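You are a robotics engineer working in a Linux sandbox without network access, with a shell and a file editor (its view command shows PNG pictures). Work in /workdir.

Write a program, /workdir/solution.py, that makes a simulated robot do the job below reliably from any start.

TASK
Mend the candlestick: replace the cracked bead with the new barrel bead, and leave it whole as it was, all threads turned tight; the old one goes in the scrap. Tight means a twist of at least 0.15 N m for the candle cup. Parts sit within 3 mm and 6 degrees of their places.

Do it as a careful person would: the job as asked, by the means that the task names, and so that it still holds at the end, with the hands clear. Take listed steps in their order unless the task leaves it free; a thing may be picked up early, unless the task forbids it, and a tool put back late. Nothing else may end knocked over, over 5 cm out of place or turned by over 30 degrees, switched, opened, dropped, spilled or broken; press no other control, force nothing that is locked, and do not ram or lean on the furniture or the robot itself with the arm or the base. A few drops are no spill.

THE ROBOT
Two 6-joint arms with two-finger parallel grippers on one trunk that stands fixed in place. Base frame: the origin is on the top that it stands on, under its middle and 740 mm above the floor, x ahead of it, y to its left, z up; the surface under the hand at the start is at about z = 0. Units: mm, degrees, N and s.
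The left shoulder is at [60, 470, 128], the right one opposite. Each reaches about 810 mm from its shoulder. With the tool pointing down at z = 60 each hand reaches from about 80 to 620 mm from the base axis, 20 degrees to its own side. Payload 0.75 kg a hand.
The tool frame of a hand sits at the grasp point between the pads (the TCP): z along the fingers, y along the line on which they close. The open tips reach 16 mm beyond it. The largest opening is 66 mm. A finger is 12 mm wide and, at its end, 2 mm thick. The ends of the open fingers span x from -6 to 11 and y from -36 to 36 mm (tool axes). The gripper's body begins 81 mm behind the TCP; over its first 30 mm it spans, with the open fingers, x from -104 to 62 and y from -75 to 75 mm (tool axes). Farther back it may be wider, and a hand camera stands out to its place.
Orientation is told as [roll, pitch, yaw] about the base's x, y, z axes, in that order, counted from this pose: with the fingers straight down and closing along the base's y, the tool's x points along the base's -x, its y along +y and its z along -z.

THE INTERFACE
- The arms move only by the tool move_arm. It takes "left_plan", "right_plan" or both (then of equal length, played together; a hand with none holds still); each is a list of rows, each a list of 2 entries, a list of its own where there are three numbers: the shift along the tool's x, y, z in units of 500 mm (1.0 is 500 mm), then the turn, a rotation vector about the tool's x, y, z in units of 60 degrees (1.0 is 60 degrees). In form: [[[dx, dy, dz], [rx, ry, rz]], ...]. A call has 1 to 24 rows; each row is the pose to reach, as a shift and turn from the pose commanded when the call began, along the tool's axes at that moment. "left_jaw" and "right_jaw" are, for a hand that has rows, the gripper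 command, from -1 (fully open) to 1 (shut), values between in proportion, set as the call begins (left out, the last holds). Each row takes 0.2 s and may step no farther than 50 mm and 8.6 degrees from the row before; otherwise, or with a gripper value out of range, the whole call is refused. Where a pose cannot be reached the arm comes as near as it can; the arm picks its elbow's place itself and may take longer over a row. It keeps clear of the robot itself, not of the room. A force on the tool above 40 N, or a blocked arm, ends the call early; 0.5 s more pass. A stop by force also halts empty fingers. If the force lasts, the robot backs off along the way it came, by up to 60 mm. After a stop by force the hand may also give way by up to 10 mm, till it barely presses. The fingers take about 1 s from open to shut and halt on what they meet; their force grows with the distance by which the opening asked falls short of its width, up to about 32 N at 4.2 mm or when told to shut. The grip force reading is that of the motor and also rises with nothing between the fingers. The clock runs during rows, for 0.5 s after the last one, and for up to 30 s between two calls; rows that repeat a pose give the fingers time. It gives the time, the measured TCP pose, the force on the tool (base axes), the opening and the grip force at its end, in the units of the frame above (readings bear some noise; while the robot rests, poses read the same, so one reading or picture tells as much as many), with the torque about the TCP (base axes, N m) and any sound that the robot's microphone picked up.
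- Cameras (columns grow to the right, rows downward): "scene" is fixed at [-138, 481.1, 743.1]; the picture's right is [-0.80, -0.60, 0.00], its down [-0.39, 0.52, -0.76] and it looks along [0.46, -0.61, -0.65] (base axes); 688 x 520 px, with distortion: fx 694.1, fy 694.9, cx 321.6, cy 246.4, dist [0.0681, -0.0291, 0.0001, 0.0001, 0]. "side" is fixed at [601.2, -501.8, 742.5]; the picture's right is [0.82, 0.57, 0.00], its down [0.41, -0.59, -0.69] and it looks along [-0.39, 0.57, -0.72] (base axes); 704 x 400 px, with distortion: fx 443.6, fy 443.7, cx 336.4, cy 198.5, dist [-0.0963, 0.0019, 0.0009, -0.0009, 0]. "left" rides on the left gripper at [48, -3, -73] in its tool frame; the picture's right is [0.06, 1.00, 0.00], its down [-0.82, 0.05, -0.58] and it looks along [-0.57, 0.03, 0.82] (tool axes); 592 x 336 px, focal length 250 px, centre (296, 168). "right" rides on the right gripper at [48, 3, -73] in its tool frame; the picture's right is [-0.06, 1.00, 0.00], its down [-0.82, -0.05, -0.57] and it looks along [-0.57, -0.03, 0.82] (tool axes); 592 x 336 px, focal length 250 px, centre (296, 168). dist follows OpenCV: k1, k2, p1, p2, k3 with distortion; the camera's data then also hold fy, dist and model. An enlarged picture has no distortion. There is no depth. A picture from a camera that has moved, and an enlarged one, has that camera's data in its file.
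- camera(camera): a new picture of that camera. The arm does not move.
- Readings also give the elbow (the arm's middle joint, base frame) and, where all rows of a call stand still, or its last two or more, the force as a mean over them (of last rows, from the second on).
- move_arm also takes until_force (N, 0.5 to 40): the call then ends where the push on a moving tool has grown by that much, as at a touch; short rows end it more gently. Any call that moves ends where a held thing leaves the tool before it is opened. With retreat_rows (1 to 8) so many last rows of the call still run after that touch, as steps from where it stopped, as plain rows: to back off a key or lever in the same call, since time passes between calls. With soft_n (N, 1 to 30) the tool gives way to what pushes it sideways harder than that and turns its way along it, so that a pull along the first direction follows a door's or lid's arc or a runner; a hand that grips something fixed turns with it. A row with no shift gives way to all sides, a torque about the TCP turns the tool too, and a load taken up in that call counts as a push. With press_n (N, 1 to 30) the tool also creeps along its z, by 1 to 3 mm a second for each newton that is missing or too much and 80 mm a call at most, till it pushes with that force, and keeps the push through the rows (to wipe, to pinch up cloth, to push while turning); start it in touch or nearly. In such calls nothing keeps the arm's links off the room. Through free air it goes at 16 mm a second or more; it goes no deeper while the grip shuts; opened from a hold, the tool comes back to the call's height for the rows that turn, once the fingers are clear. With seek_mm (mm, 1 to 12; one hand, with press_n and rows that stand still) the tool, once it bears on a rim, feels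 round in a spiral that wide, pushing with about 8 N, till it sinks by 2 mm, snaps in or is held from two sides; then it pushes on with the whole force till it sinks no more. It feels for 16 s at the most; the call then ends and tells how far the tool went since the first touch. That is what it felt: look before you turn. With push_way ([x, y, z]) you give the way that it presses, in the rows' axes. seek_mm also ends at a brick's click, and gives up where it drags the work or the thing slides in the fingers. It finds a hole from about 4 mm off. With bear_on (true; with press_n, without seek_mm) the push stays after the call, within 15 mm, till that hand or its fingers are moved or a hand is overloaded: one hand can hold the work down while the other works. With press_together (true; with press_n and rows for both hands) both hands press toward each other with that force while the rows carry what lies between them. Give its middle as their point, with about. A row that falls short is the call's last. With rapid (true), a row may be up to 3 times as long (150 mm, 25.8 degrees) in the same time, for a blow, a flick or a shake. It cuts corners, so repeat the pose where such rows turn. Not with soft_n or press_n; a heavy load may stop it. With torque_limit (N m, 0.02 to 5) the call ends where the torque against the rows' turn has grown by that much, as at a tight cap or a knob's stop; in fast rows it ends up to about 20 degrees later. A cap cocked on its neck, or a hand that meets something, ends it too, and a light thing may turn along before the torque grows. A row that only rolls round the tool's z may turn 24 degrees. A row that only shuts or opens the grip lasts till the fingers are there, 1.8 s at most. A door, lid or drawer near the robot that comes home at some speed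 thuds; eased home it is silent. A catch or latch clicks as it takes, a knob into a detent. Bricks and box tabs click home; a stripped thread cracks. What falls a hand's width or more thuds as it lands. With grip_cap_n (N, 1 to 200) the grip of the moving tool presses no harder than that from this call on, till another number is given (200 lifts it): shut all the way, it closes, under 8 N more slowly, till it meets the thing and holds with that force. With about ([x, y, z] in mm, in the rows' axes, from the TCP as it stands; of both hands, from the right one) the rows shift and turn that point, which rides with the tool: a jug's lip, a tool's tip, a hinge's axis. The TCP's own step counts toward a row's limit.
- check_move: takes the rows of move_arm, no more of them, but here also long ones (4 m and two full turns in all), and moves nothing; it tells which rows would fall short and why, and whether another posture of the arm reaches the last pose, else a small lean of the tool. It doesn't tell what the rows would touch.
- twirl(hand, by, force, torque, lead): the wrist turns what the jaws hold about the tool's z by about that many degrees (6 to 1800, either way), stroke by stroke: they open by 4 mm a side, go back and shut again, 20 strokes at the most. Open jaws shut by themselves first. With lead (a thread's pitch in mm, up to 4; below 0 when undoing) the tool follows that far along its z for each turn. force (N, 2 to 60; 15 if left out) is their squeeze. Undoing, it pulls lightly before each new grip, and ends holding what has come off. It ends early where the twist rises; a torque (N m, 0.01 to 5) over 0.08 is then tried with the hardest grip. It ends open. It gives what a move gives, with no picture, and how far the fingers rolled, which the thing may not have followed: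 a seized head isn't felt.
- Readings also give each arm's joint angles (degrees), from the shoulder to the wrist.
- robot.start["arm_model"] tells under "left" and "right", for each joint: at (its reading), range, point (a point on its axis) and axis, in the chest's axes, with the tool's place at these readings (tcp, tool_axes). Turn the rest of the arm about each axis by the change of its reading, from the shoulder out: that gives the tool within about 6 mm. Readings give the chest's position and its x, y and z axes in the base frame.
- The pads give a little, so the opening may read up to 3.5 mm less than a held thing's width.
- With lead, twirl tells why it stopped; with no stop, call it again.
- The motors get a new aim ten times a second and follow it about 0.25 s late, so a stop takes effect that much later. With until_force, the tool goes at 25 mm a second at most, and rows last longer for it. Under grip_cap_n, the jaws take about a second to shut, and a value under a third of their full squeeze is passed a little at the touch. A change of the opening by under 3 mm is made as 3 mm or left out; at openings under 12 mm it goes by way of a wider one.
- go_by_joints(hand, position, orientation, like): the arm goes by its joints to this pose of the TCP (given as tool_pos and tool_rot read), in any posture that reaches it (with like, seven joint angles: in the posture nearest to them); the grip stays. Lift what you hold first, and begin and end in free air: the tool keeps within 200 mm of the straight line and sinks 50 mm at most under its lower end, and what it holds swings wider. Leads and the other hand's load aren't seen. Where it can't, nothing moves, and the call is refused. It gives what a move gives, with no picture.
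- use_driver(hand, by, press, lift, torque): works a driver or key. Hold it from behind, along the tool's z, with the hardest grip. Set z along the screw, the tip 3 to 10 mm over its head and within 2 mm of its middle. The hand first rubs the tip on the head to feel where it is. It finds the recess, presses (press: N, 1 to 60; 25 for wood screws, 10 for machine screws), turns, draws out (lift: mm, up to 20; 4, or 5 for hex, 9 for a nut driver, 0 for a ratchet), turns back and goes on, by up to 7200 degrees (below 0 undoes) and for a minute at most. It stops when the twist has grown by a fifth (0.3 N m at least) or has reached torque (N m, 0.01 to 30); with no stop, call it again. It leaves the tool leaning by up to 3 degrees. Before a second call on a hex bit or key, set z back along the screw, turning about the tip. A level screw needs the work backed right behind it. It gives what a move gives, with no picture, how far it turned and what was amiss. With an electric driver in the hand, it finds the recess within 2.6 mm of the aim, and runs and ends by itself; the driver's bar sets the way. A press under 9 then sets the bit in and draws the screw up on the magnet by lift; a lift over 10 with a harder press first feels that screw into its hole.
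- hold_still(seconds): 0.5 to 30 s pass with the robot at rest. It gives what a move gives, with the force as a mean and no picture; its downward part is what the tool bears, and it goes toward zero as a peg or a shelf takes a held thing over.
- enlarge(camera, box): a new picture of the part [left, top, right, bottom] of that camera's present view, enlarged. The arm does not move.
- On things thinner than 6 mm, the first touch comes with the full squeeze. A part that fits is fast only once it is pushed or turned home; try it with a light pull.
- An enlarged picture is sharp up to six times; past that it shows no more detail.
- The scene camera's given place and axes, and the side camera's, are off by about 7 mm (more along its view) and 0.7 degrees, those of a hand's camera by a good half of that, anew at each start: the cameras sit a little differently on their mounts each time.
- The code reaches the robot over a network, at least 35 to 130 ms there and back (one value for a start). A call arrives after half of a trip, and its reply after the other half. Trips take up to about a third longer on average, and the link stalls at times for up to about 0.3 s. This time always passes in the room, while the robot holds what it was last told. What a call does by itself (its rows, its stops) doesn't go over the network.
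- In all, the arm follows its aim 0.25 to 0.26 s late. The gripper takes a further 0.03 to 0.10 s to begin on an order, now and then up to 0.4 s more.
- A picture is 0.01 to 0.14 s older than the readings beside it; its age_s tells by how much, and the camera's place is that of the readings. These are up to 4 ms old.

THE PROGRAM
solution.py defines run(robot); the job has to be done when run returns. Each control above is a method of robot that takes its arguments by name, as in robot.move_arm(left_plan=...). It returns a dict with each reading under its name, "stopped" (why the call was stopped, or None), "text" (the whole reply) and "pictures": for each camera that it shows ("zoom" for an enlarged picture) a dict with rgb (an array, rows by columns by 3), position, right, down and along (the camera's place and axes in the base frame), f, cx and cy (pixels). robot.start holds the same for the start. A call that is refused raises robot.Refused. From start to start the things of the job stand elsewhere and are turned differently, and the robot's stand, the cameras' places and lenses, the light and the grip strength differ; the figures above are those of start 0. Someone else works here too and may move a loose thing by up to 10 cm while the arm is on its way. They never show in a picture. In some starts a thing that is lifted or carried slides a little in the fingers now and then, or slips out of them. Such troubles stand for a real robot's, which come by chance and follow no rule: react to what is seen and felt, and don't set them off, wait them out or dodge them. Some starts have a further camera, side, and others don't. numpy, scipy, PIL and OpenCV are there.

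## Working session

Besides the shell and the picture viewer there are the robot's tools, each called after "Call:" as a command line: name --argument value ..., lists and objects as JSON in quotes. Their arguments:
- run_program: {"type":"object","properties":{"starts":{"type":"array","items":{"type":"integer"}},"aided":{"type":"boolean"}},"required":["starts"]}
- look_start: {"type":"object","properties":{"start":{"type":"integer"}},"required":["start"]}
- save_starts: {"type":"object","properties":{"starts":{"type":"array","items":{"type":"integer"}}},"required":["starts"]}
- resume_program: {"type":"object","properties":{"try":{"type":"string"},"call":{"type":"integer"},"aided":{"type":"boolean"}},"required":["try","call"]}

Start 0 reads:
t: 0.0
left_tool_pos: [304.4, 181.5, 301.7]
left_tool_rot: [0.9, 0.8, -0.2]
left_contact_force: [0.3, 0.7, -0.6]
left_ft_torque: [-0.02, 0.0, -0.01]
left_grip_width: 66.1
left_gripper_force: 0.0
left_joint angles: [49.7, 6.6, 0.0, 67.5, 0.1, 107.1, 49.4]
left_elbow: [121.2, 399.0, 418.9]
right_tool_pos: [271.5, -96.1, 300.9]
right_tool_rot: [-1.0, 0.6, 0.3]
right_contact_force: [0.6, 0.4, 0.2]
right_ft_torque: [0.05, -0.03, -0.01]
right_grip_width: 66.1
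right_gripper_force: 0.1
right_joint angles: [60.5, 19.0, 0.0, 49.8, 0.1, 112.4, 60.1]
right_elbow: [136.1, -336.0, 391.9]
chest position: [-0.0, -0.1, 127.8]
chest axes: [[1.0, 0.0, 0.0], [0.0, 1.0, 0.0], [0.0, 0.0, 1.0]]
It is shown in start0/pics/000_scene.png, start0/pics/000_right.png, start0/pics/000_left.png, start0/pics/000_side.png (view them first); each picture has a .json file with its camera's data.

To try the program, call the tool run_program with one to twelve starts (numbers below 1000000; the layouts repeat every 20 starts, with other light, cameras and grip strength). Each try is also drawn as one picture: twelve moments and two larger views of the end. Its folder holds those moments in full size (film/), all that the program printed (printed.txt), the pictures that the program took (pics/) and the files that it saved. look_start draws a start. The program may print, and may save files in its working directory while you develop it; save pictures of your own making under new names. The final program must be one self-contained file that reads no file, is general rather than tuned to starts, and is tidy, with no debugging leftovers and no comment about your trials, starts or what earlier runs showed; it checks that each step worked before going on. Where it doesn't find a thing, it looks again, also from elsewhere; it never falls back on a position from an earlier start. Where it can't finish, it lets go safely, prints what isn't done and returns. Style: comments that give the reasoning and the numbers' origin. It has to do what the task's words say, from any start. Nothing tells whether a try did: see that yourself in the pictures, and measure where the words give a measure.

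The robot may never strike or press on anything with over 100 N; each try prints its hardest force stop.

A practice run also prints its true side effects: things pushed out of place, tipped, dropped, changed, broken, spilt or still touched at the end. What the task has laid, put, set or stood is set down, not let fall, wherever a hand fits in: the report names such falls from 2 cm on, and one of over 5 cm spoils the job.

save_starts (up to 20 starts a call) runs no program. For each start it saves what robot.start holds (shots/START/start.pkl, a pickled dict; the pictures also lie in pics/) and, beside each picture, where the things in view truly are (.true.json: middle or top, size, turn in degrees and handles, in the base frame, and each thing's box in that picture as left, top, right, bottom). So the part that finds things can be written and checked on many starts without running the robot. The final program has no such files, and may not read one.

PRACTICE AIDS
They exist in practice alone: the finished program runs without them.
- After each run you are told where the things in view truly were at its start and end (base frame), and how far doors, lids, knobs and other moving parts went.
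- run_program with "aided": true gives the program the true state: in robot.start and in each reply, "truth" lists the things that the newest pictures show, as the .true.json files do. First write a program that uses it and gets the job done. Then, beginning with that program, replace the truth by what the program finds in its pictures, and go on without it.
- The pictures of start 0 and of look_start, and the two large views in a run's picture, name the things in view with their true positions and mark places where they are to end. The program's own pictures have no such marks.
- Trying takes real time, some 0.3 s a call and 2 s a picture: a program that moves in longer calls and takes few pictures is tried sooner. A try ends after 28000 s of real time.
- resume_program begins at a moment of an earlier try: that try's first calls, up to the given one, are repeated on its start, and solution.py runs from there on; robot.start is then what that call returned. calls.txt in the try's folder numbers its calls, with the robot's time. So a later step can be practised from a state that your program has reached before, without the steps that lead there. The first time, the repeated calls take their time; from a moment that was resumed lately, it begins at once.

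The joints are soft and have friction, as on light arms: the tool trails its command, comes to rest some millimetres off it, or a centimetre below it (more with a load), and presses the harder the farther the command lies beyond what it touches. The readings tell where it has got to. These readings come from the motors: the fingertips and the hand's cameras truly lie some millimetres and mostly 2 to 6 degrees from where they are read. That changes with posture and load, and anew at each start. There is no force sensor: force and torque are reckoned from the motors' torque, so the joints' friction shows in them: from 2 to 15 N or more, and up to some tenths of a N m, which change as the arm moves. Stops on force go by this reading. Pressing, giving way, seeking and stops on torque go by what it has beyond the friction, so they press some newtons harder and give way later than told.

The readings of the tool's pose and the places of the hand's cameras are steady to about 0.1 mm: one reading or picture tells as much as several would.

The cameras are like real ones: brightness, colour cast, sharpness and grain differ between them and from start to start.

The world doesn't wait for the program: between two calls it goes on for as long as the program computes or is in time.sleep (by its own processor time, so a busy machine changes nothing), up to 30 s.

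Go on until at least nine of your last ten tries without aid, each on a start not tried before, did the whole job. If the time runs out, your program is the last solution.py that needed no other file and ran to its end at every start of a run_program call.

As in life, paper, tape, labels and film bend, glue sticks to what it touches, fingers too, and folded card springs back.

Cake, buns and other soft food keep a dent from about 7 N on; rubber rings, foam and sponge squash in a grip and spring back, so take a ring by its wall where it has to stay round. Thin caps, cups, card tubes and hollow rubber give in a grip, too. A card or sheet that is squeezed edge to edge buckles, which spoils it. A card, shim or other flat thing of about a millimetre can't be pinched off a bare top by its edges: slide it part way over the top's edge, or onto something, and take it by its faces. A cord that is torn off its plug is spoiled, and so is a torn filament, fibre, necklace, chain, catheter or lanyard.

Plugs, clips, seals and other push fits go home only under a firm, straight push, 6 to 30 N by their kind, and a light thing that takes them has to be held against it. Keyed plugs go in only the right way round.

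```bash
cd /workdir; ls -laR . | head -60; nproc; free -g; python3 --version
```

```text
.:
total 16
drwxr-xr-x  4 agent agent 4096 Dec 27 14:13 .
drwxr-xr-x 22 root  root  4096 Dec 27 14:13 ..
drwxr-xr-x  2 agent agent 4096 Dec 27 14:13 pics
drwxr-xr-x  3 agent agent 4096 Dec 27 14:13 start0

./pics:
total 8
drwxr-xr-x 2 agent agent 4096 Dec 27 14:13 .
drwxr-xr-x 4 agent agent 4096 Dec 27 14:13 ..

./start0:
total 12
drwxr-xr-x 3 agent agent 4096 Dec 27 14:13 .
drwxr-xr-x 4 agent agent 4096 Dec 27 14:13 ..
drwxr-xr-x 2 agent agent 4096 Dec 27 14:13 pics

./start0/pics:
total 1380
drwxr-xr-x 2 agent agent   4096 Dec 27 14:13 .
drwxr-xr-x 3 agent agent   4096 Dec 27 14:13 ..
-rw-r--r-- 1 agent agent    195 Jan  1  1970 000_left.json
-rw-r--r-- 1 agent agent 254041 Jan  1  1970 000_left.png
-rw-r--r-- 1 agent agent    197 Jan  1  1970 000_right.json
-rw-r--r-- 1 agent agent 268457 Jan  1  1970 000_right.png
-rw-r--r-- 1 agent agent    275 Jan  1  1970 000_scene.json
-rw-r--r-- 1 agent agent 454209 Jan  1  1970 000_scene.png
-rw-r--r-- 1 agent agent    272 Jan  1  1970 000_side.json
-rw-r--r-- 1 agent agent 402617 Jan  1  1970 000_side.png
2
               total        used        free      shared  buff/cache   available
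Mem:               3           0           3           0           0           3
Swap:              0           0           0
Python 3.13.15
```

View /workdir/start0/pics/000_scene.png

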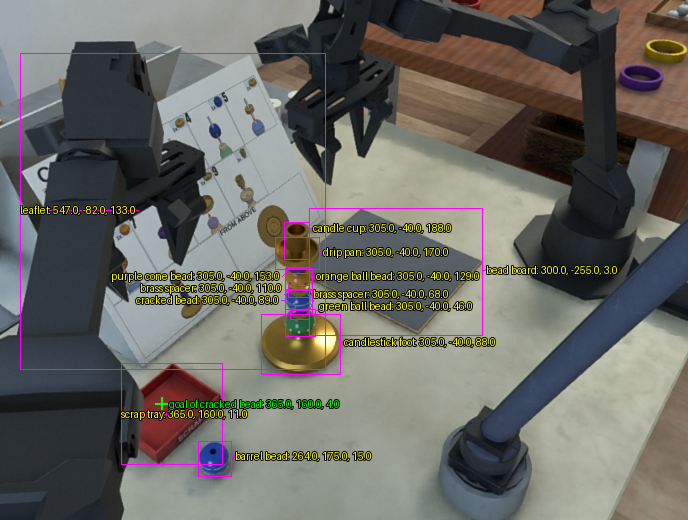

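View /workdir/start0/pics/000_side.png

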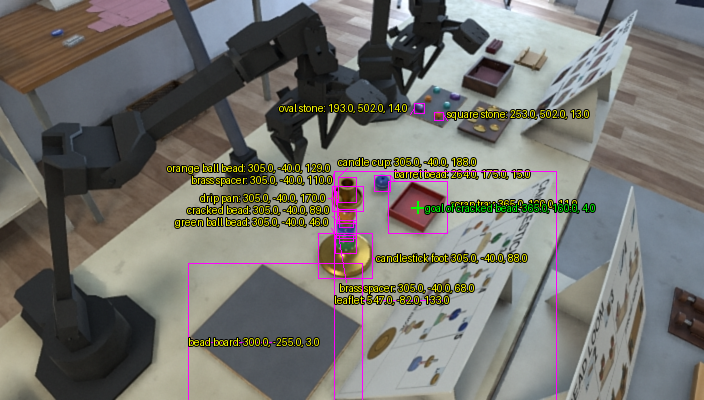

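View /workdir/start0/pics/000_left.png

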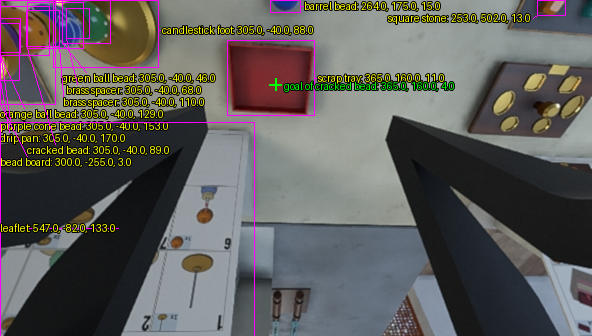

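View /workdir/start0/pics/000_right.png

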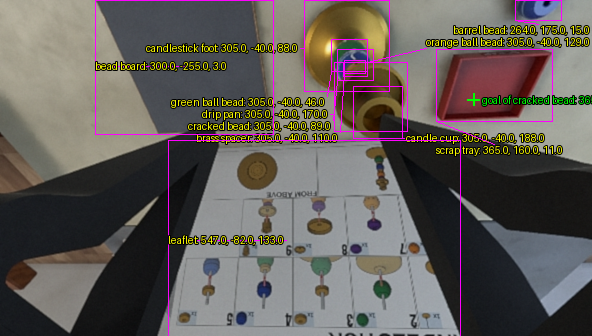

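Call:
save_starts --starts '[0,1,2,3,4,5,6,7,8,9,10,11,12,13,14,15,16,17,18,19]'

```text
shots/0: start.pkl, pics/000_scene.true.json, pics/000_right.true.json, pics/000_left.true.json, pics/000_side.true.json
shots/1: start.pkl, pics/000_scene.true.json, pics/000_right.true.json, pics/000_left.true.json, pics/000_side.true.json
shots/2: start.pkl, pics/000_scene.true.json, pics/000_right.true.json, pics/000_left.true.json, pics/000_side.true.json
shots/3: start.pkl, pics/000_scene.true.json, pics/000_right.true.json, pics/000_left.true.json, pics/000_side.true.json
shots/4: start.pkl, pics/000_scene.true.json, pics/000_right.true.json, pics/000_left.true.json, pics/000_side.true.json
shots/5: start.pkl, pics/000_scene.true.json, pics/000_right.true.json, pics/000_left.true.json, pics/000_side.true.json
shots/6: start.pkl, pics/000_scene.true.json, pics/000_right.true.json, pics/000_left.true.json, pics/000_side.true.json
shots/7: start.pkl, pics/000_scene.true.json, pics/000_right.true.json, pics/000_left.true.json, pics/000_side.true.json
shots/8: start.pkl, pics/000_scene.true.json, pics/000_right.true.json, pics/000_left.true.json, pics/000_side.true.json
shots/9: start.pkl, pics/000_scene.true.json, pics/000_right.true.json, pics/000_left.true.json, pics/000_side.true.json
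shots/10: start.pkl, pics/000_scene.true.json, pics/000_right.true.json, pics/000_left.true.json, pics/000_side.true.json
shots/11: start.pkl, pics/000_scene.true.json, pics/000_right.true.json, pics/000_left.true.json, pics/000_side.true.json
shots/12: start.pkl, pics/000_scene.true.json, pics/000_right.true.json, pics/000_left.true.json, pics/000_side.true.json
shots/13: start.pkl, pics/000_scene.true.json, pics/000_right.true.json, pics/000_left.true.json, pics/000_side.true.json
shots/14: start.pkl, pics/000_scene.true.json, pics/000_right.true.json, pics/000_left.true.json, pics/000_side.true.json
shots/15: start.pkl, pics/000_scene.true.json, pics/000_right.true.json, pics/000_left.true.json, pics/000_side.true.json
shots/16: start.pkl, pics/000_scene.true.json, pics/000_right.true.json, pics/000_left.true.json, pics/000_side.true.json
shots/17: start.pkl, pics/000_scene.true.json, pics/000_right.true.json, pics/000_left.true.json, pics/000_side.true.json
shots/18: start.pkl, pics/000_scene.true.json, pics/000_right.true.json, pics/000_left.true.json, pics/000_side.true.json
shots/19: start.pkl, pics/000_scene.true.json, pics/000_right.true.json, pics/000_left.true.json, pics/000_side.true.json
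```

```bash
cd /workdir; cat start0/pics/*.json; ls -R shots | head -40; pip list 2>/dev/null
```

```text
{"position": [257.4, 178.9, 375.8], "right": [-0.0564, 0.9982, 0.0168], "down": [0.8251, 0.0371, 0.5638], "along": [0.5621, 0.0457, -0.8257], "f": 249.8, "cx": 296.0, "cy": 168.0, "age_s": 0.033}{"position": [224.9, -91.2, 374.5], "right": [0.0529, 0.9985, -0.0172], "down": [0.8238, -0.0339, 0.5659], "along": [0.5644, -0.0442, -0.8243], "f": 249.8, "cx": 296.0, "cy": 168.0, "age_s": 0.037}{"position": [-138.0, 481.1, 743.1], "right": [-0.7971, -0.6039, 0.0], "down": [-0.3903, 0.5152, -0.7631], "along": [0.4608, -0.6082, -0.6463], "f": 694.1, "cx": 321.6, "cy": 246.4, "fy": 694.9, "dist": [0.0681, -0.0291, 0.0001, 0.0001, 0], "model": "radial", "age_s": 0.021}{"position": [601.2, -501.8, 742.5], "right": [0.8222, 0.5692, 0.0], "down": [0.4119, -0.595, -0.6901], "along": [-0.3928, 0.5674, -0.7237], "f": 443.6, "cx": 336.4, "cy": 198.5, "fy": 443.7, "dist": [-0.0963, 0.0019, 0.0009, -0.0009, 0], "model": "radial", "age_s": 0.03}shots:
0
1
10
11
12
13
14
15
16
17
18
19
2
3
4
5
6
7
8
9

shots/0:
pics
start.pkl

shots/0/pics:
000_left.json
000_left.png
000_left.true.json
000_right.json
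000_right.png
000_right.true.json
000_scene.json
000_scene.png
000_scene.true.json
000_side.json
000_side.png
000_side.true.json
```

```bash
cd /workdir; cat shots/0/pics/000_scene.true.json; echo; python3 -c "
import pickle,numpy as np
s=pickle.load(open('shots/0/start.pkl','rb'))
for k,v in s.items():
    if k=='pictures':
        for c,p in v.items(): print(c,{a:(b.shape if hasattr(b,'shape') and b.ndim>1 else b) for a,b in p.items()})
    else: print(k,repr(v))
"; python3 -c "import numpy,scipy,cv2,PIL; print(numpy.__version__,scipy.__version__,cv2.__version__,PIL.__version__)"; python3 -c "import matplotlib"; python3 -c "import torch"; python3 -c "import sklearn"; which gcc g++ cc
```

```text
{"time_s": 0.0, "things": [{"name": "green ball bead", "centre": [305.0, -40.0, 46.0], "size": [42.0, 42.0, 32.0], "yaw": -90.0, "tilt": 0, "foot_top_z": [30.0, 62.0], "box": [285, 309, 315, 336]}, {"name": "brass spacer", "centre": [305.0, -40.0, 68.0], "size": [27.0, 27.0, 12.0], "yaw": -90.0, "tilt": 0, "foot_top_z": [62.0, 74.0], "box": [290, 310, 309, 319]}, {"name": "barrel bead", "centre": [264.0, 175.0, 15.0], "size": [36.0, 36.0, 30.0], "yaw": -21.0, "tilt": 0, "foot_top_z": [0.0, 30.0], "box": [198, 441, 231, 476]}, {"name": "brass spacer", "centre": [305.0, -40.0, 110.0], "size": [27.0, 27.0, 12.0], "yaw": -90.0, "tilt": 0, "foot_top_z": [104.0, 116.0], "box": [288, 285, 309, 297]}, {"name": "orange ball bead", "centre": [305.0, -40.0, 129.0], "size": [35.0, 35.0, 27.0], "yaw": -90.0, "tilt": 0, "foot_top_z": [116.0, 143.0], "box": [285, 268, 312, 290]}, {"name": "purple cone bead", "centre": [305.0, -40.0, 153.0], "size": [30.0, 30.0, 20.0], "yaw": -90.0, "tilt": 0, "foot_top_z": [143.0, 163.0], "box": [286, 267, 309, 273]}, {"name": "drip pan", "centre": [305.0,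 -40.0, 170.0], "size": [56.0, 56.0, 14.0], "yaw": -90.0, "tilt": 0, "foot_top_z": [163.0, 177.0], "box": [275, 237, 319, 269]}, {"name": "candle cup", "centre": [305.0, -40.0, 188.0], "size": [30.0, 30.0, 40.0], "yaw": -90.0, "tilt": 0, "foot_top_z": [168.0, 208.0], "box": [284, 222, 309, 259]}, {"name": "cracked bead", "centre": [305.0, -40.0, 89.0], "size": [36.0, 36.0, 30.0], "yaw": -90.0, "tilt": 0, "foot_top_z": [74.0, 104.0], "box": [285, 289, 312, 314]}, {"name": "scrap", "top": [365.0, 160.0, 4.0], "size": [100.0, 80.0], "yaw": -90.0}, {"name": "candlestick foot", "centre": [305.0, -40.0, 88.0], "size": [112.0, 112.0, 176.0], "yaw": -90.0, "tilt": 0, "foot_top_z": [0.0, 176.0], "box": [261, 314, 340, 374]}, {"name": "scrap tray", "centre": [365.0, 160.0, 11.0], "size": [110.0, 90.0, 22.0], "yaw": -90.0, "tilt": 0, "foot_top_z": [0.0, 22.0], "box": [121, 363, 222, 464]}, {"name": "bead board", "centre": [300.0, -255.0, 3.0], "size": [200.0, 240.0, 6.0], "yaw": -90.0, "tilt": 0, "foot_top_z": [0.0, 6.0], "box": [309, 208, 482, 335]}, {"name": "leaflet", "centre": [547.0, -82.0, 133.0], "size": [420.0, 193.0, 265.0], "yaw": -89.0, "tilt": 0, "foot_top_z": [0.0, 265.0], "box": [20, 53, 325, 369]}, {"name": "square stone", "centre": [253.0, 502.0, 13.0], "size": [19.0, 19.0, 14.0], "yaw": -101.0, "tilt": 0, "foot_top_z": [6.0, 21.0]}, {"name": "oval stone", "centre": [193.0, 502.0, 14.0], "size": [22.0, 32.0, 16.0], "yaw": -112.0, "tilt": 0, "foot_top_z": [6.0, 22.0]}]}
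stopped None
text 't: 0.0\nleft_tool_pos: [304.4, 181.5, 301.7]\nleft_tool_rot: [0.9, 0.8, -0.2]\nleft_contact_force: [0.3, 0.7, -0.6]\nleft_ft_torque: [-0.02, 0.0, -0.01]\nleft_grip_width: 66.1\nleft_gripper_force: 0.0\nleft_joint angles: [49.7, 6.6, 0.0, 67.5, 0.1, 107.1, 49.4]\nleft_elbow: [121.2, 399.0, 418.9]\nright_tool_pos: [271.5, -96.1, 300.9]\nright_tool_rot: [-1.0, 0.6, 0.3]\nright_contact_force: [0.6, 0.4, 0.2]\nright_ft_torque: [0.05, -0.03, -0.01]\nright_grip_width: 66.1\nright_gripper_force: 0.1\nright_joint angles: [60.5, 19.0, 0.0, 49.8, 0.1, 112.4, 60.1]\nright_elbow: [136.1, -336.0, 391.9]\nchest position: [-0.0, -0.1, 127.8]\nchest axes: [[1.0, 0.0, 0.0], [0.0, 1.0, 0.0], [0.0, 0.0, 1.0]]'
t 0.0
left_tool_pos [304.4, 181.5, 301.7]
left_tool_rot [0.9, 0.8, -0.2]
left_contact_force [0.3, 0.7, -0.6]
left_ft_torque [-0.02, 0.0, -0.01]
left_grip_width 66.1
left_gripper_force 0.0
left_joint angles [49.7, 6.6, 0.0, 67.5, 0.1, 107.1, 49.4]
left_elbow [121.2, 399.0, 418.9]
right_tool_pos [271.5, -96.1, 300.9]
right_tool_rot [-1.0, 0.6, 0.3]
right_contact_force [0.6, 0.4, 0.2]
right_ft_torque [0.05, -0.03, -0.01]
right_grip_width 66.1
right_gripper_force 0.1
right_joint angles [60.5, 19.0, 0.0, 49.8, 0.1, 112.4, 60.1]
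right_elbow [136.1, -336.0, 391.9]
chest position [-0.0, -0.1, 127.8]
chest axes [[1.0, 0.0, 0.0], [0.0, 1.0, 0.0], [0.0, 0.0, 1.0]]
scene {'position': array([-138. ,  481.1,  743.1]), 'right': array([-0.7971, -0.6039,  0.    ]), 'down': array([-0.3903,  0.5152, -0.7631]), 'along': array([ 0.4608, -0.6082, -0.6463]), 'f': 694.1, 'cx': 321.6, 'cy': 246.4, 'fy': 694.9, 'dist': array([ 0.0681, -0.0291,  0.0001,  0.0001,  0.    ]), 'model': 'radial', 'age_s': 0.021, 'rgb': (520, 688, 3)}
right {'position': array([224.9, -91.2, 374.5]), 'right': array([ 0.0529,  0.9985, -0.0172]), 'down': array([ 0.8238, -0.0339,  0.5659]), 'along': array([ 0.5644, -0.0442, -0.8243]), 'f': 249.8, 'cx': 296.0, 'cy': 168.0, 'age_s': 0.037, 'rgb': (336, 592, 3)}
left {'position': array([257.4, 178.9, 375.8]), 'right': array([-0.0564,  0.9982,  0.0168]), 'down': array([0.8251, 0.0371, 0.5638]), 'along': array([ 0.5621,  0.0457, -0.8257]), 'f': 249.8, 'cx': 296.0, 'cy': 168.0, 'age_s': 0.033, 'rgb': (336, 592, 3)}
side {'position': array([ 601.2, -501.8,  742.5]), 'right': array([0.8222, 0.5692, 0.    ]), 'down': array([ 0.4119, -0.595 , -0.6901]), 'along': array([-0.3928,  0.5674, -0.7237]), 'f': 443.6, 'cx': 336.4, 'cy': 198.5, 'fy': 443.7, 'dist': array([-0.0963,  0.0019,  0.0009, -0.0009,  0.    ]), 'model': 'radial', 'age_s': 0.03, 'rgb': (400, 704, 3)}
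arm_model {'left': {'at': [49.72, 6.61, 0.0, 67.51, 0.06, 107.08, 49.44], 'range': [[-175.0, 175.0], [-104.0, 70.0], [0.0, 0.0], [2.0, 178.0], [-175.0, 175.0], [-105.0, 126.0], [-175.0, 175.0]], 'point': [[60.0, 470.0, -48.0], [60.0, 470.0, 0.0], [60.0, 470.0, 0.0], [120.6, 398.5, 291.2], [244.9, 251.8, 345.9], [307.1, 178.4, 373.3], [305.6, 180.0, 268.6]], 'axis': [[0.0, 0.0, -1.0], [0.7628, 0.6466, 0.0], [0.0, 0.0, 0.0], [0.7628, 0.6466, 0.0], [-0.6219, 0.7337, -0.2737], [0.763, 0.6464, -0.001], [0.0143, -0.0153, 0.9998]], 'slides': [False, False, False, False, False, False, False], 'tcp': [304.4, 181.5, 173.6], 'tool_axes': [[-0.9999, 0.0042, 0.0135], [0.0044, 0.9999, 0.0153], [-0.0135, 0.0153, -0.9998]]}, 'right': {'at': [60.49, 19.02, 0.0, 49.78, 0.11, 112.4, 60.14], 'range': [[-175.0, 175.0], [-104.0, 70.0], [0.0, 0.0], [2.0, 178.0], [-175.0, 175.0], [-105.0, 126.0], [-175.0, 175.0]], 'point': [[60.0, -470.0, -48.0], [60.0, -470.0, 0.0], [60.0, -470.0, 0.0], [135.9, -335.9, 264.2], [227.8, -173.6, 336.6], [273.7, -92.5, 372.7], [272.4, -94.3, 268.0]], 'axis': [[0.0, 0.0, 1.0], [-0.8703, 0.4926, 0.0], [0.0, 0.0, 0.0], [-0.8703, 0.4926, 0.0], [0.4593, 0.8114, 0.3616], [-0.8706, 0.492, 0.0018], [-0.0118, -0.0173, -0.9998]], 'slides': [False, False, False, False, False, False, False], 'tcp': [271.4, -96.0, 173.0], 'tool_axes': [[-0.9999, -0.0059, 0.0111], [-0.0061, 0.9998, -0.0173], [-0.011, -0.0173, -0.9998]]}}
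2.3.5 1.16.1 4.12.0 12.3.0Traceback (most recent call last):
  File "<string>", line 1, in <module>
    import matplotlib
ModuleNotFoundError: No module named 'matplotlib'
Traceback (most recent call last):
  File "<string>", line 1, in <module>
    import torch
ModuleNotFoundError: No module named 'torch'
Traceback (most recent call last):
  File "<string>", line 1, in <module>
    import sklearn
ModuleNotFoundError: No module named 'sklearn'
which: no gcc in (/usr/local/sbin:/usr/local/bin:/usr/sbin:/usr/bin:/sbin:/bin)
which: no g++ in (/usr/local/sbin:/usr/local/bin:/usr/sbin:/usr/bin:/sbin:/bin)
which: no cc in (/usr/local/sbin:/usr/local/bin:/usr/sbin:/usr/bin:/sbin:/bin)
```

```bash
cd /workdir; python3 -c "
import pickle,json,numpy as np
for i in range(20):
    s=pickle.load(open(f'shots/{i}/start.pkl','rb'))
    T=json.load(open(f'shots/{i}/pics/000_scene.true.json'))['things']
    print('=====',i,list(s['pictures']),s['left_tool_pos'],s['right_tool_pos'],s['chest position'],[ (c,p['rgb'].shape[:2],round(p['f']),p['position'].tolist()) for c,p in s['pictures'].items() if c in('scene','side')])
    foot=[t for t in T if t['name']=='candlestick foot'][0]
    st=[t for t in T if 'centre' in t and np.hypot(t['centre'][0]-foot['centre'][0],t['centre'][1]-foot['centre'][1])<3]
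    st.sort(key=lambda t:t['foot_top_z'][0])
    print('  ',foot['centre'],foot['yaw'],' | '.join(f\"{t['name']} {t['size'][0]:.0f}x{t['size'][2]:.0f} {t['foot_top_z'][0]:.0f}\" for t in st))
    print('  ',' | '.join(f\"{t['name']} {t.get('centre')} {t['size']} {t['yaw']}\" for t in T if t not in st and t['name']!='scrap'))
"

```

```text
===== 0 ['scene', 'right', 'left', 'side'] [304.4, 181.5, 301.7] [271.5, -96.1, 300.9] [-0.0, -0.1, 127.8] [('scene', (520, 688), 694, [-138.0, 481.1, 743.1]), ('side', (400, 704), 444, [601.2, -501.8, 742.5])]
   [305.0, -40.0, 88.0] -90.0 candlestick foot 112x176 0 | green ball bead 42x32 30 | brass spacer 27x12 62 | cracked bead 36x30 74 | brass spacer 27x12 104 | orange ball bead 35x27 116 | purple cone bead 30x20 143 | drip pan 56x14 163 | candle cup 30x40 168
   barrel bead [264.0, 175.0, 15.0] [36.0, 36.0, 30.0] -21.0 | scrap tray [365.0, 160.0, 11.0] [110.0, 90.0, 22.0] -90.0 | bead board [300.0, -255.0, 3.0] [200.0, 240.0, 6.0] -90.0 | leaflet [547.0, -82.0, 133.0] [420.0, 193.0, 265.0] -89.0 | square stone [253.0, 502.0, 13.0] [19.0, 19.0, 14.0] -101.0 | oval stone [193.0, 502.0, 14.0] [22.0, 32.0, 16.0] -112.0
===== 1 ['scene', 'right', 'left', 'side'] [296.5, 194.9, 302.1] [281.2, -63.0, 300.4] [0.1, 0.2, 128.1] [('scene', (520, 688), 601, [673.0, -478.2, 647.3]), ('side', (400, 704), 522, [-97.1, 624.3, 1139.8])]
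   [355.0, 10.0, 88.0] -90.0 candlestick foot 112x176 0 | green ball bead 42x32 30 | brass spacer 27x12 62 | cracked bead 36x30 74 | brass spacer 27x12 104 | orange ball bead 35x27 116 | purple cone bead 30x20 143 | drip pan 56x14 163 | candle cup 30x40 168
   barrel bead [321.0, 133.0, 15.0] [36.0, 36.0, 30.0] 75.0 | scrap tray [415.0, 210.0, 11.0] [110.0, 90.0, 22.0] -90.0 | bead board [350.0, -205.0, 3.0] [200.0, 240.0, 6.0] -90.0 | leaflet [612.0, 22.0, 133.0] [420.0, 193.0, 265.0] -90.0
===== 2 ['scene', 'right', 'left', 'side'] [300.0, 469.8, 325.8] [299.4, -292.7, 331.3] [-0.1, -0.0, 128.0] [('scene', (520, 688), 652, [-200.8, 618.8, 789.6]), ('side', (400, 704), 512, [-110.6, -504.9, 788.8])]Traceback (most recent call last):
  File "<string>", line 7, in <module>
    foot=[t for t in T if t['name']=='candlestick foot'][0]
         ~~~~~~~~~~~~~~~~~~~~~~~~~~~~~~~~~~~~~~~~~~~~~~~^^^
IndexError: list index out of range
```

```bash
cd /workdir; mkdir -p v; python3 -c "
import pickle,cv2,numpy as np
for g in range(4):
    ims=[]
    for i in range(g*6,min(20,g*6+6)):
        s=pickle.load(open(f'shots/{i}/start.pkl','rb'))
        im=s['pictures']['scene']['rgb'][:,:,::-1].copy()
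        c=np.zeros((540,720,3),np.uint8); h,w=im.shape[:2]
        k=min(540/h,720/w,1); im=cv2.resize(im,None,fx=k,fy=k); h,w=im.shape[:2]
        c[:h,:w]=im; cv2.putText(c,str(i),(5,30),0,1,(0,255,255),2); ims.append(c)
    while len(ims)<6: ims.append(np.zeros_like(ims[0]))
    cv2.imwrite(f'v/sc{g}.png',np.vstack([np.hstack(ims[:3]),np.hstack(ims[3:])]))
"

```

```text
(no output)
```

```bash
cd /workdir; cat > tl.py <<'E'
import pickle,json,glob,numpy as np
def things(i):
    T={}
    for f in sorted(glob.glob(f'shots/{i}/pics/000_*.true.json')):
        for t in json.load(open(f))['things']:
            T.setdefault((t['name'],tuple(t.get('centre',t.get('top')))),t)
    return list(T.values())
def start(i): return pickle.load(open(f'shots/{i}/start.pkl','rb'))
E
python3 -c "
from tl import *
for i in range(20):
    s=start(i)
    T=things(i)
    print('=====',i,s['left_tool_pos'],s['right_tool_pos'],[ (c,round(p['f']),p['position'].tolist()) for c,p in s['pictures'].items() if c in('scene','side')])
    foot=[t for t in T if t['name'] in('candlestick foot','candle cup','drip pan','cracked bead')]
    if not foot: print([t['name'] for t in T]); continue
    foot=foot[0]
    st=[t for t in T if 'centre' in t and np.hypot(t['centre'][0]-foot['centre'][0],t['centre'][1]-foot['centre'][1])<3]
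    st.sort(key=lambda t:t['foot_top_z'][0])
    print('  ',foot['centre'][:2],foot['yaw'],' | '.join(f\"{t['name']} {t['size'][0]:.0f}x{t['size'][2]:.0f} {t['foot_top_z'][0]:.0f}\" for t in st))
    print('  ',' | '.join(f\"{t['name']} {t.get('centre')} {t['size']} {t['yaw']}\" for t in T if t not in st and t['name']!='scrap'))
" | sed 's/\.0\b//g'

```

```text
===== 0 [304.4, 181.5, 301.7] [271.5, -96.1, 300.9] [('scene', 694, [-138, 481.1, 743.1]), ('side', 444, [601.2, -501.8, 742.5])]
   [305, -40] -90 candlestick foot 112x176 0 | green ball bead 42x32 30 | brass spacer 27x12 62 | cracked bead 36x30 74 | brass spacer 27x12 104 | orange ball bead 35x27 116 | purple cone bead 30x20 143 | drip pan 56x14 163 | candle cup 30x40 168
   barrel bead [264, 175, 15] [36, 36, 30] -21 | scrap tray [365, 160, 11] [110, 90, 22] -90 | bead board [300, -255, 3] [200, 240, 6] -90 | leaflet [547, -82, 133] [420, 193, 265] -89 | square stone [253, 502, 13] [19, 19, 14] -101 | oval stone [193, 502, 14] [22, 32, 16] -112
===== 1 [296.5, 194.9, 302.1] [281.2, -63, 300.4] [('scene', 601, [673, -478.2, 647.3]), ('side', 522, [-97.1, 624.3, 1139.8])]
   [355, 10] -90 candlestick foot 112x176 0 | green ball bead 42x32 30 | brass spacer 27x12 62 | cracked bead 36x30 74 | brass spacer 27x12 104 | orange ball bead 35x27 116 | purple cone bead 30x20 143 | drip pan 56x14 163 | candle cup 30x40 168
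   barrel bead [321, 133, 15] [36, 36, 30] 75 | scrap tray [415, 210, 11] [110, 90, 22] -90 | bead board [350, -205, 3] [200, 240, 6] -90 | leaflet [612, 22, 133] [420, 193, 265] -90
===== 2 [300, 469.8, 325.8] [299.4, -292.7, 331.3] [('scene', 652, [-200.8, 618.8, 789.6]), ('side', 512, [-110.6, -504.9, 788.8])]
   [305, -140] -90 green ball bead 42x32 30 | brass spacer 27x12 62 | cracked bead 36x30 74 | brass spacer 27x12 104 | orange ball bead 35x27 116 | purple cone bead 30x20 143 | drip pan 56x14 163 | candle cup 30x40 168
   barrel bead [222, -124, 15] [36, 36, 30] 13 | round stone [253, 460, 14] [21, 21, 16] -90 | square stone [253, 402, 13] [19, 19, 14] -101 | jewel box lid [375, 460, 23] [160, 110, 46] -90 | square stone [193, 460, 13] [19, 19, 14] -73 | stone board [223, 460, 3] [180, 120, 6] -90 | bead board [300, -355, 3] [200, 240, 6] -90
===== 3 [283.4, 57.7, 300.2] [292.2, -198.6, 302.2] [('scene', 637, [421.1, 554.3, 690.4]), ('side', 522, [-268.7, 489.4, 356.5])]
   [355, -90] -90 candlestick foot 112x176 0 | green ball bead 42x32 30 | brass spacer 27x12 62 | cracked bead 36x30 74 | brass spacer 27x12 104 | orange ball bead 35x27 116 | purple cone bead 30x20 143 | drip pan 56x14 163 | candle cup 30x40 168
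   barrel bead [288, -3, 15] [36, 36, 30] 89 | scrap tray [393, 49, 11] [110, 90, 22] -90 | bead board [350, -305, 3] [200, 240, 6] -90 | leaflet [606, -60, 133] [420, 193, 265] -88
===== 4 [300.2, 469.3, 324.3] [288.5, -204.1, 301.8] [('scene', 717, [-304, 600.1, 843.8]), ('side', 522, [106.8, 576.7, 1423.5])]
   [305, -140] -90 candlestick foot 112x176 0 | green ball bead 42x32 30 | brass spacer 27x12 62 | cracked bead 36x30 74 | brass spacer 27x12 104 | orange ball bead 35x27 116 | purple cone bead 30x20 143 | drip pan 56x14 163 | candle cup 30x40 168
   barrel bead [178, -3, 15] [36, 36, 30] 33 | round stone [253, 460, 14] [21, 21, 16] -90 | square stone [253, 402, 13] [19, 19, 14] -101 | jewel box lid [375, 460, 23] [160, 110, 46] -90 | square stone [193, 460, 13] [19, 19, 14] -73 | stone board [223, 460, 3] [180, 120, 6] -90
===== 5 [268.1, 109.8, 301.5] [310.9, -167.7, 301.5] [('scene', 717, [-605.5, -910.7, 1107.7]), ('side', 522, [253.3, 915.4, 877.5])]
   [355, -90] -90 candlestick foot 112x176 0 | green ball bead 42x32 30 | brass spacer 27x12 62 | cracked bead 36x30 74 | brass spacer 27x12 104 | orange ball bead 35x27 116 | purple cone bead 30x20 143 | drip pan 56x14 163 | candle cup 30x40 168
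   barrel bead [278, 110, 15] [36, 36, 30] -115 | scrap tray [415, 110, 11] [110, 90, 22] -90 | bead board [350, -305, 3] [200, 240, 6] -90 | leaflet [601, -39, 133] [420, 193, 265] -92 | oval stone [243, 452, 14] [22, 32, 16] -112
===== 6 [300.3, 469.1, 324.2] [300.4, -186.5, 302] [('scene', 603, [97.6, 634.5, 919.2]), ('side', 522, [-224.6, -369.4, 745])]
   [355, -90] -90 candlestick foot 112x176 0 | green ball bead 42x32 30 | brass spacer 27x12 62 | cracked bead 36x30 74 | brass spacer 27x12 104 | orange ball bead 35x27 116 | purple cone bead 30x20 143 | drip pan 56x14 163 | candle cup 30x40 168
   barrel bead [446, -115, 15] [36, 36, 30] -84 | square stone [303, 452, 13] [19, 19, 14] -101 | round stone [303, 510, 14] [21, 21, 16] -90 | oval stone [243, 452, 14] [22, 32, 16] -112 | square stone [243, 510, 13] [19, 19, 14] -73 | bead board [350, -305, 3] [200, 240, 6] -90
===== 7 [281.6, 67.2, 300.5] [291.1, -200.8, 301.8] [('scene', 630, [268.2, 598.1, 688.1]), ('side', 522, [-499.6, -1619.9, 1442])]
   [355, -140] -90 candlestick foot 112x176 0 | green ball bead 42x32 30 | brass spacer 27x12 62 | cracked bead 36x30 74 | brass spacer 27x12 104 | orange ball bead 35x27 116 | purple cone bead 30x20 143 | drip pan 56x14 163 | candle cup 30x40 168
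   barrel bead [204, 17, 15] [36, 36, 30] -54 | scrap tray [415, 60, 11] [110, 90, 22] -90 | bead board [350, -355, 3] [200, 240, 6] -90 | leaflet [607, -151, 133] [420, 193, 265] -90 | square stone [303, 402, 13] [19, 19, 14] -101 | oval stone [243, 402, 14] [22, 32, 16] -112
===== 8 [300.1, 468.6, 323.9] [294.4, -195.1, 302.4] [('scene', 717, [-462.9, 785.9, 1002]), ('side', 522, [-4.6, 325.1, 1055.1])]
   [355, -90] -90 candlestick foot 112x176 0 | green ball bead 42x32 30 | brass spacer 27x12 62 | cracked bead 36x30 74 | brass spacer 27x12 104 | orange ball bead 35x27 116 | purple cone bead 30x20 143 | drip pan 56x14 163 | candle cup 30x40 168
   barrel bead [413, 24, 15] [36, 36, 30] -178 | square stone [303, 452, 13] [19, 19, 14] -101 | round stone [303, 510, 14] [21, 21, 16] -90 | oval stone [243, 452, 14] [22, 32, 16] -112 | square stone [243, 510, 13] [19, 19, 14] -73 | bead board [350, -305, 3] [200, 240, 6] -90
===== 9 [280.9, 69.7, 300.5] [309.6, -170.8, 302] [('scene', 598, [494.7, 490.6, 793.6]), ('side', 522, [-99.5, -1106.2, 608.4])]
   [305, -90] -90 candlestick foot 112x176 0 | green ball bead 42x32 30 | brass spacer 27x12 62 | cracked bead 36x30 74 | brass spacer 27x12 104 | orange ball bead 35x27 116 | purple cone bead 30x20 143 | drip pan 56x14 163 | candle cup 30x40 168
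   barrel bead [202, 162, 15] [36, 36, 30] 70 | scrap tray [365, 110, 11] [110, 90, 22] -90 | leaflet [552, -106, 133] [420, 193, 265] -87 | bead board [300, -305, 3] [200, 240, 6] -90
===== 10 [300.2, 469, 324.1] [284.6, -209.5, 302.6] [('scene', 717, [-228.4, 746.1, 1246.9]), ('side', 522, [-112, 125.8, 1123])]
   [355, -140] -90 candlestick foot 112x176 0 | green ball bead 42x32 30 | brass spacer 27x12 62 | cracked bead 36x30 74 | brass spacer 27x12 104 | orange ball bead 35x27 116 | drip pan 56x14 163 | candle cup 30x40 168
   barrel bead [222, -88, 15] [36, 36, 30] -7 | round stone [303, 460, 14] [21, 21, 16] -90 | square stone [243, 460, 13] [19, 19, 14] -73 | square stone [303, 402, 13] [19, 19, 14] -101 | stone board [273, 460, 3] [180, 120, 6] -90 | oval stone [243, 402, 14] [22, 32, 16] -112 | jewel box lid [425, 460, 23] [160, 110, 46] -90
===== 11 [312.9, 165.7, 302] [281.8, -59.7, 300.2] [('scene', 702, [94, 733, 628.2]), ('side', 522, [402.1, -935.6, 803.4])]
   [355, 10] -90 candlestick foot 112x176 0 | green ball bead 42x32 30 | brass spacer 27x12 62 | cracked bead 36x30 74 | brass spacer 27x12 104 | orange ball bead 35x27 116 | purple cone bead 30x20 143 | drip pan 56x14 163 | candle cup 30x40 168
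   barrel bead [331, 137, 15] [36, 36, 30] 151 | scrap tray [190, 149, 11] [110, 90, 22] -78 | bead board [350, -205, 3] [200, 240, 6] -90 | leaflet [594, 31, 133] [420, 193, 265] -93
===== 12 [276.9, 84.5, 300.8] [307.6, -174.6, 301.6] [('scene', 717, [822.4, -758.4, 976.9]), ('side', 522, [130.7, -838.2, 349.5])]
   [355, -90] -90 candlestick foot 112x176 0 | green ball bead 42x32 30 | brass spacer 27x12 62 | cracked bead 36x30 74 | brass spacer 27x12 104 | orange ball bead 35x27 116 | purple cone bead 30x20 143 | drip pan 56x14 163 | candle cup 30x40 168
   barrel bead [321, 113, 15] [36, 36, 30] -103 | bead board [350, -305, 3] [200, 240, 6] -90 | scrap tray [415, 110, 11] [110, 90, 22] -90 | leaflet [604, -127, 133] [420, 193, 265] -87
===== 13 [300.2, 470.1, 323.8] [307.3, -175.4, 301.2] [('scene', 717, [-433.2, 945.4, 942.7]), ('side', 512, [-75.7, 162.3, 1094.1])]
   [355, -90] -90 candlestick foot 112x176 0 | green ball bead 42x32 30 | brass spacer 27x12 62 | cracked bead 36x30 74 | brass spacer 27x12 104 | orange ball bead 35x27 116 | purple cone bead 30x20 143 | drip pan 56x14 163 | candle cup 30x40 168
   barrel bead [264, -100, 15] [36, 36, 30] -124 | square stone [303, 452, 13] [19, 19, 14] -101 | round stone [303, 510, 14] [21, 21, 16] -90 | oval stone [243, 452, 14] [22, 32, 16] -112 | square stone [243, 510, 13] [19, 19, 14] -73 | stone board [273, 510, 3] [180, 120, 6] -90
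===== 14 [288.1, 206.2, 302.3] [274.4, -87.6, 300.7] [('scene', 717, [-174.5, -358.6, 796.5]), ('side', 476, [-169.5, 448.8, 796])]
   [355, 10] -90 candlestick foot 112x176 0 | green ball bead 42x32 30 | brass spacer 27x12 62 | cracked bead 36x30 74 | brass spacer 27x12 104 | orange ball bead 35x27 116 | purple cone bead 30x20 143 | drip pan 56x14 163 | candle cup 30x40 168
   barrel bead [221, 190, 15] [36, 36, 30] 93 | scrap tray [386, 175, 11] [110, 90, 22] 178 | bead board [350, -205, 3] [200, 240, 6] -90 | leaflet [592, 15, 133] [420, 193, 265] -90 | square stone [303, 552, 13] [19, 19, 14] -101 | oval stone [243, 552, 14] [22, 32, 16] -112
===== 15 [300.3, 470.6, 332.8] [280.9, -215.7, 337.8] [('scene', 717, [-121.3, 564.3, 948]), ('side', 522, [354.2, 446.6, 1446.8])]
   [355, -140] -90 candlestick foot 112x176 0 | green ball bead 42x32 30 | brass spacer 27x12 62 | cracked bead 36x30 74 | brass spacer 27x12 104 | orange ball bead 35x27 116 | purple cone bead 30x20 143 | drip pan 56x14 163 | candle cup 30x40 168
   barrel bead [219, 74, 15] [36, 36, 30] 5 | round stone [303, 460, 14] [21, 21, 16] -90 | square stone [303, 402, 13] [19, 19, 14] -101 | stone board [273, 460, 3] [180, 120, 6] -90 | oval stone [243, 402, 14] [22, 32, 16] -112 | jewel box lid [425, 460, 23] [160, 110, 46] -90
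===== 16 [300, 469.4, 324.1] [341.7, -377.5, 303.2] [('scene', 717, [-153.1, 789.4, 1158.7]), ('side', 517, [-96.4, 169.4, 1060.3])]
   [305, -140] -90 green ball bead 42x32 30 | brass spacer 27x12 62 | cracked bead 36x30 74 | brass spacer 27x12 104 | orange ball bead 35x27 116 | purple cone bead 30x20 143 | drip pan 56x14 163 | candle cup 30x40 168
   barrel bead [374, -94, 15] [36, 36, 30] 59 | bead board [300, -355, 3] [200, 240, 6] -90 | round stone [253, 460, 14] [21, 21, 16] -90 | square stone [253, 402, 13] [19, 19, 14] -101 | jewel box lid [375, 460, 23] [160, 110, 46] -90 | square stone [193, 460, 13] [19, 19, 14] -73 | stone board [223, 460, 3] [180, 120, 6] -90
===== 17 [299.9, 469.5, 323.8] [280.3, -215.3, 302.5] [('scene', 717, [-144.7, 742.5, 767.2]), ('side', 522, [138.8, 340.5, 1107.2])]
   [355, -140] -90 candlestick foot 112x176 0 | green ball bead 42x32 30 | brass spacer 27x12 62 | cracked bead 36x30 74 | brass spacer 27x12 104 | orange ball bead 35x27 116 | purple cone bead 30x20 143 | drip pan 56x14 163 | candle cup 30x40 168
   barrel bead [236, -115, 15] [36, 36, 30] -19 | round stone [303, 460, 14] [21, 21, 16] -90 | square stone [243, 460, 13] [19, 19, 14] -73 | square stone [303, 402, 13] [19, 19, 14] -101 | stone board [273, 460, 3] [180, 120, 6] -90 | oval stone [243, 402, 14] [22, 32, 16] -112
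===== 18 [282, 63.3, 301] [296.8, -192.3, 302] [('scene', 636, [654.4, -551.7, 668.6]), ('side', 522, [-22, -505, 778.4])]
   [355, -90] -90 candlestick foot 112x176 0 | green ball bead 42x32 30 | brass spacer 27x12 62 | cracked bead 36x30 74 | brass spacer 27x12 104 | orange ball bead 35x27 116 | purple cone bead 30x20 143 | drip pan 56x14 163 | candle cup 30x40 168
   barrel bead [276, -23, 15] [36, 36, 30] -18 | scrap tray [386, 89, 11] [110, 90, 22] -158 | bead board [350, -305, 3] [200, 240, 6] -90 | leaflet [613, -41, 133] [420, 193, 265] -90
===== 19 [265.3, 116, 301] [259.6, -126.1, 301.6] [('scene', 717, [967.7, -531.5, 897.8]), ('side', 522, [110.4, 818.5, 375.6])]
   [305, -40] -90 candlestick foot 112x176 0 | green ball bead 42x32 30 | brass spacer 27x12 62 | cracked bead 36x30 74 | brass spacer 27x12 104 | orange ball bead 35x27 116 | purple cone bead 30x20 143 | drip pan 56x14 163 | candle cup 30x40 168
   barrel bead [287, 48, 15] [36, 36, 30] -144 | scrap tray [240, 195, 11] [110, 90, 22] -109 | bead board [300, -255, 3] [200, 240, 6] -90 | leaflet [554, -36, 133] [420, 193, 265] -93
```

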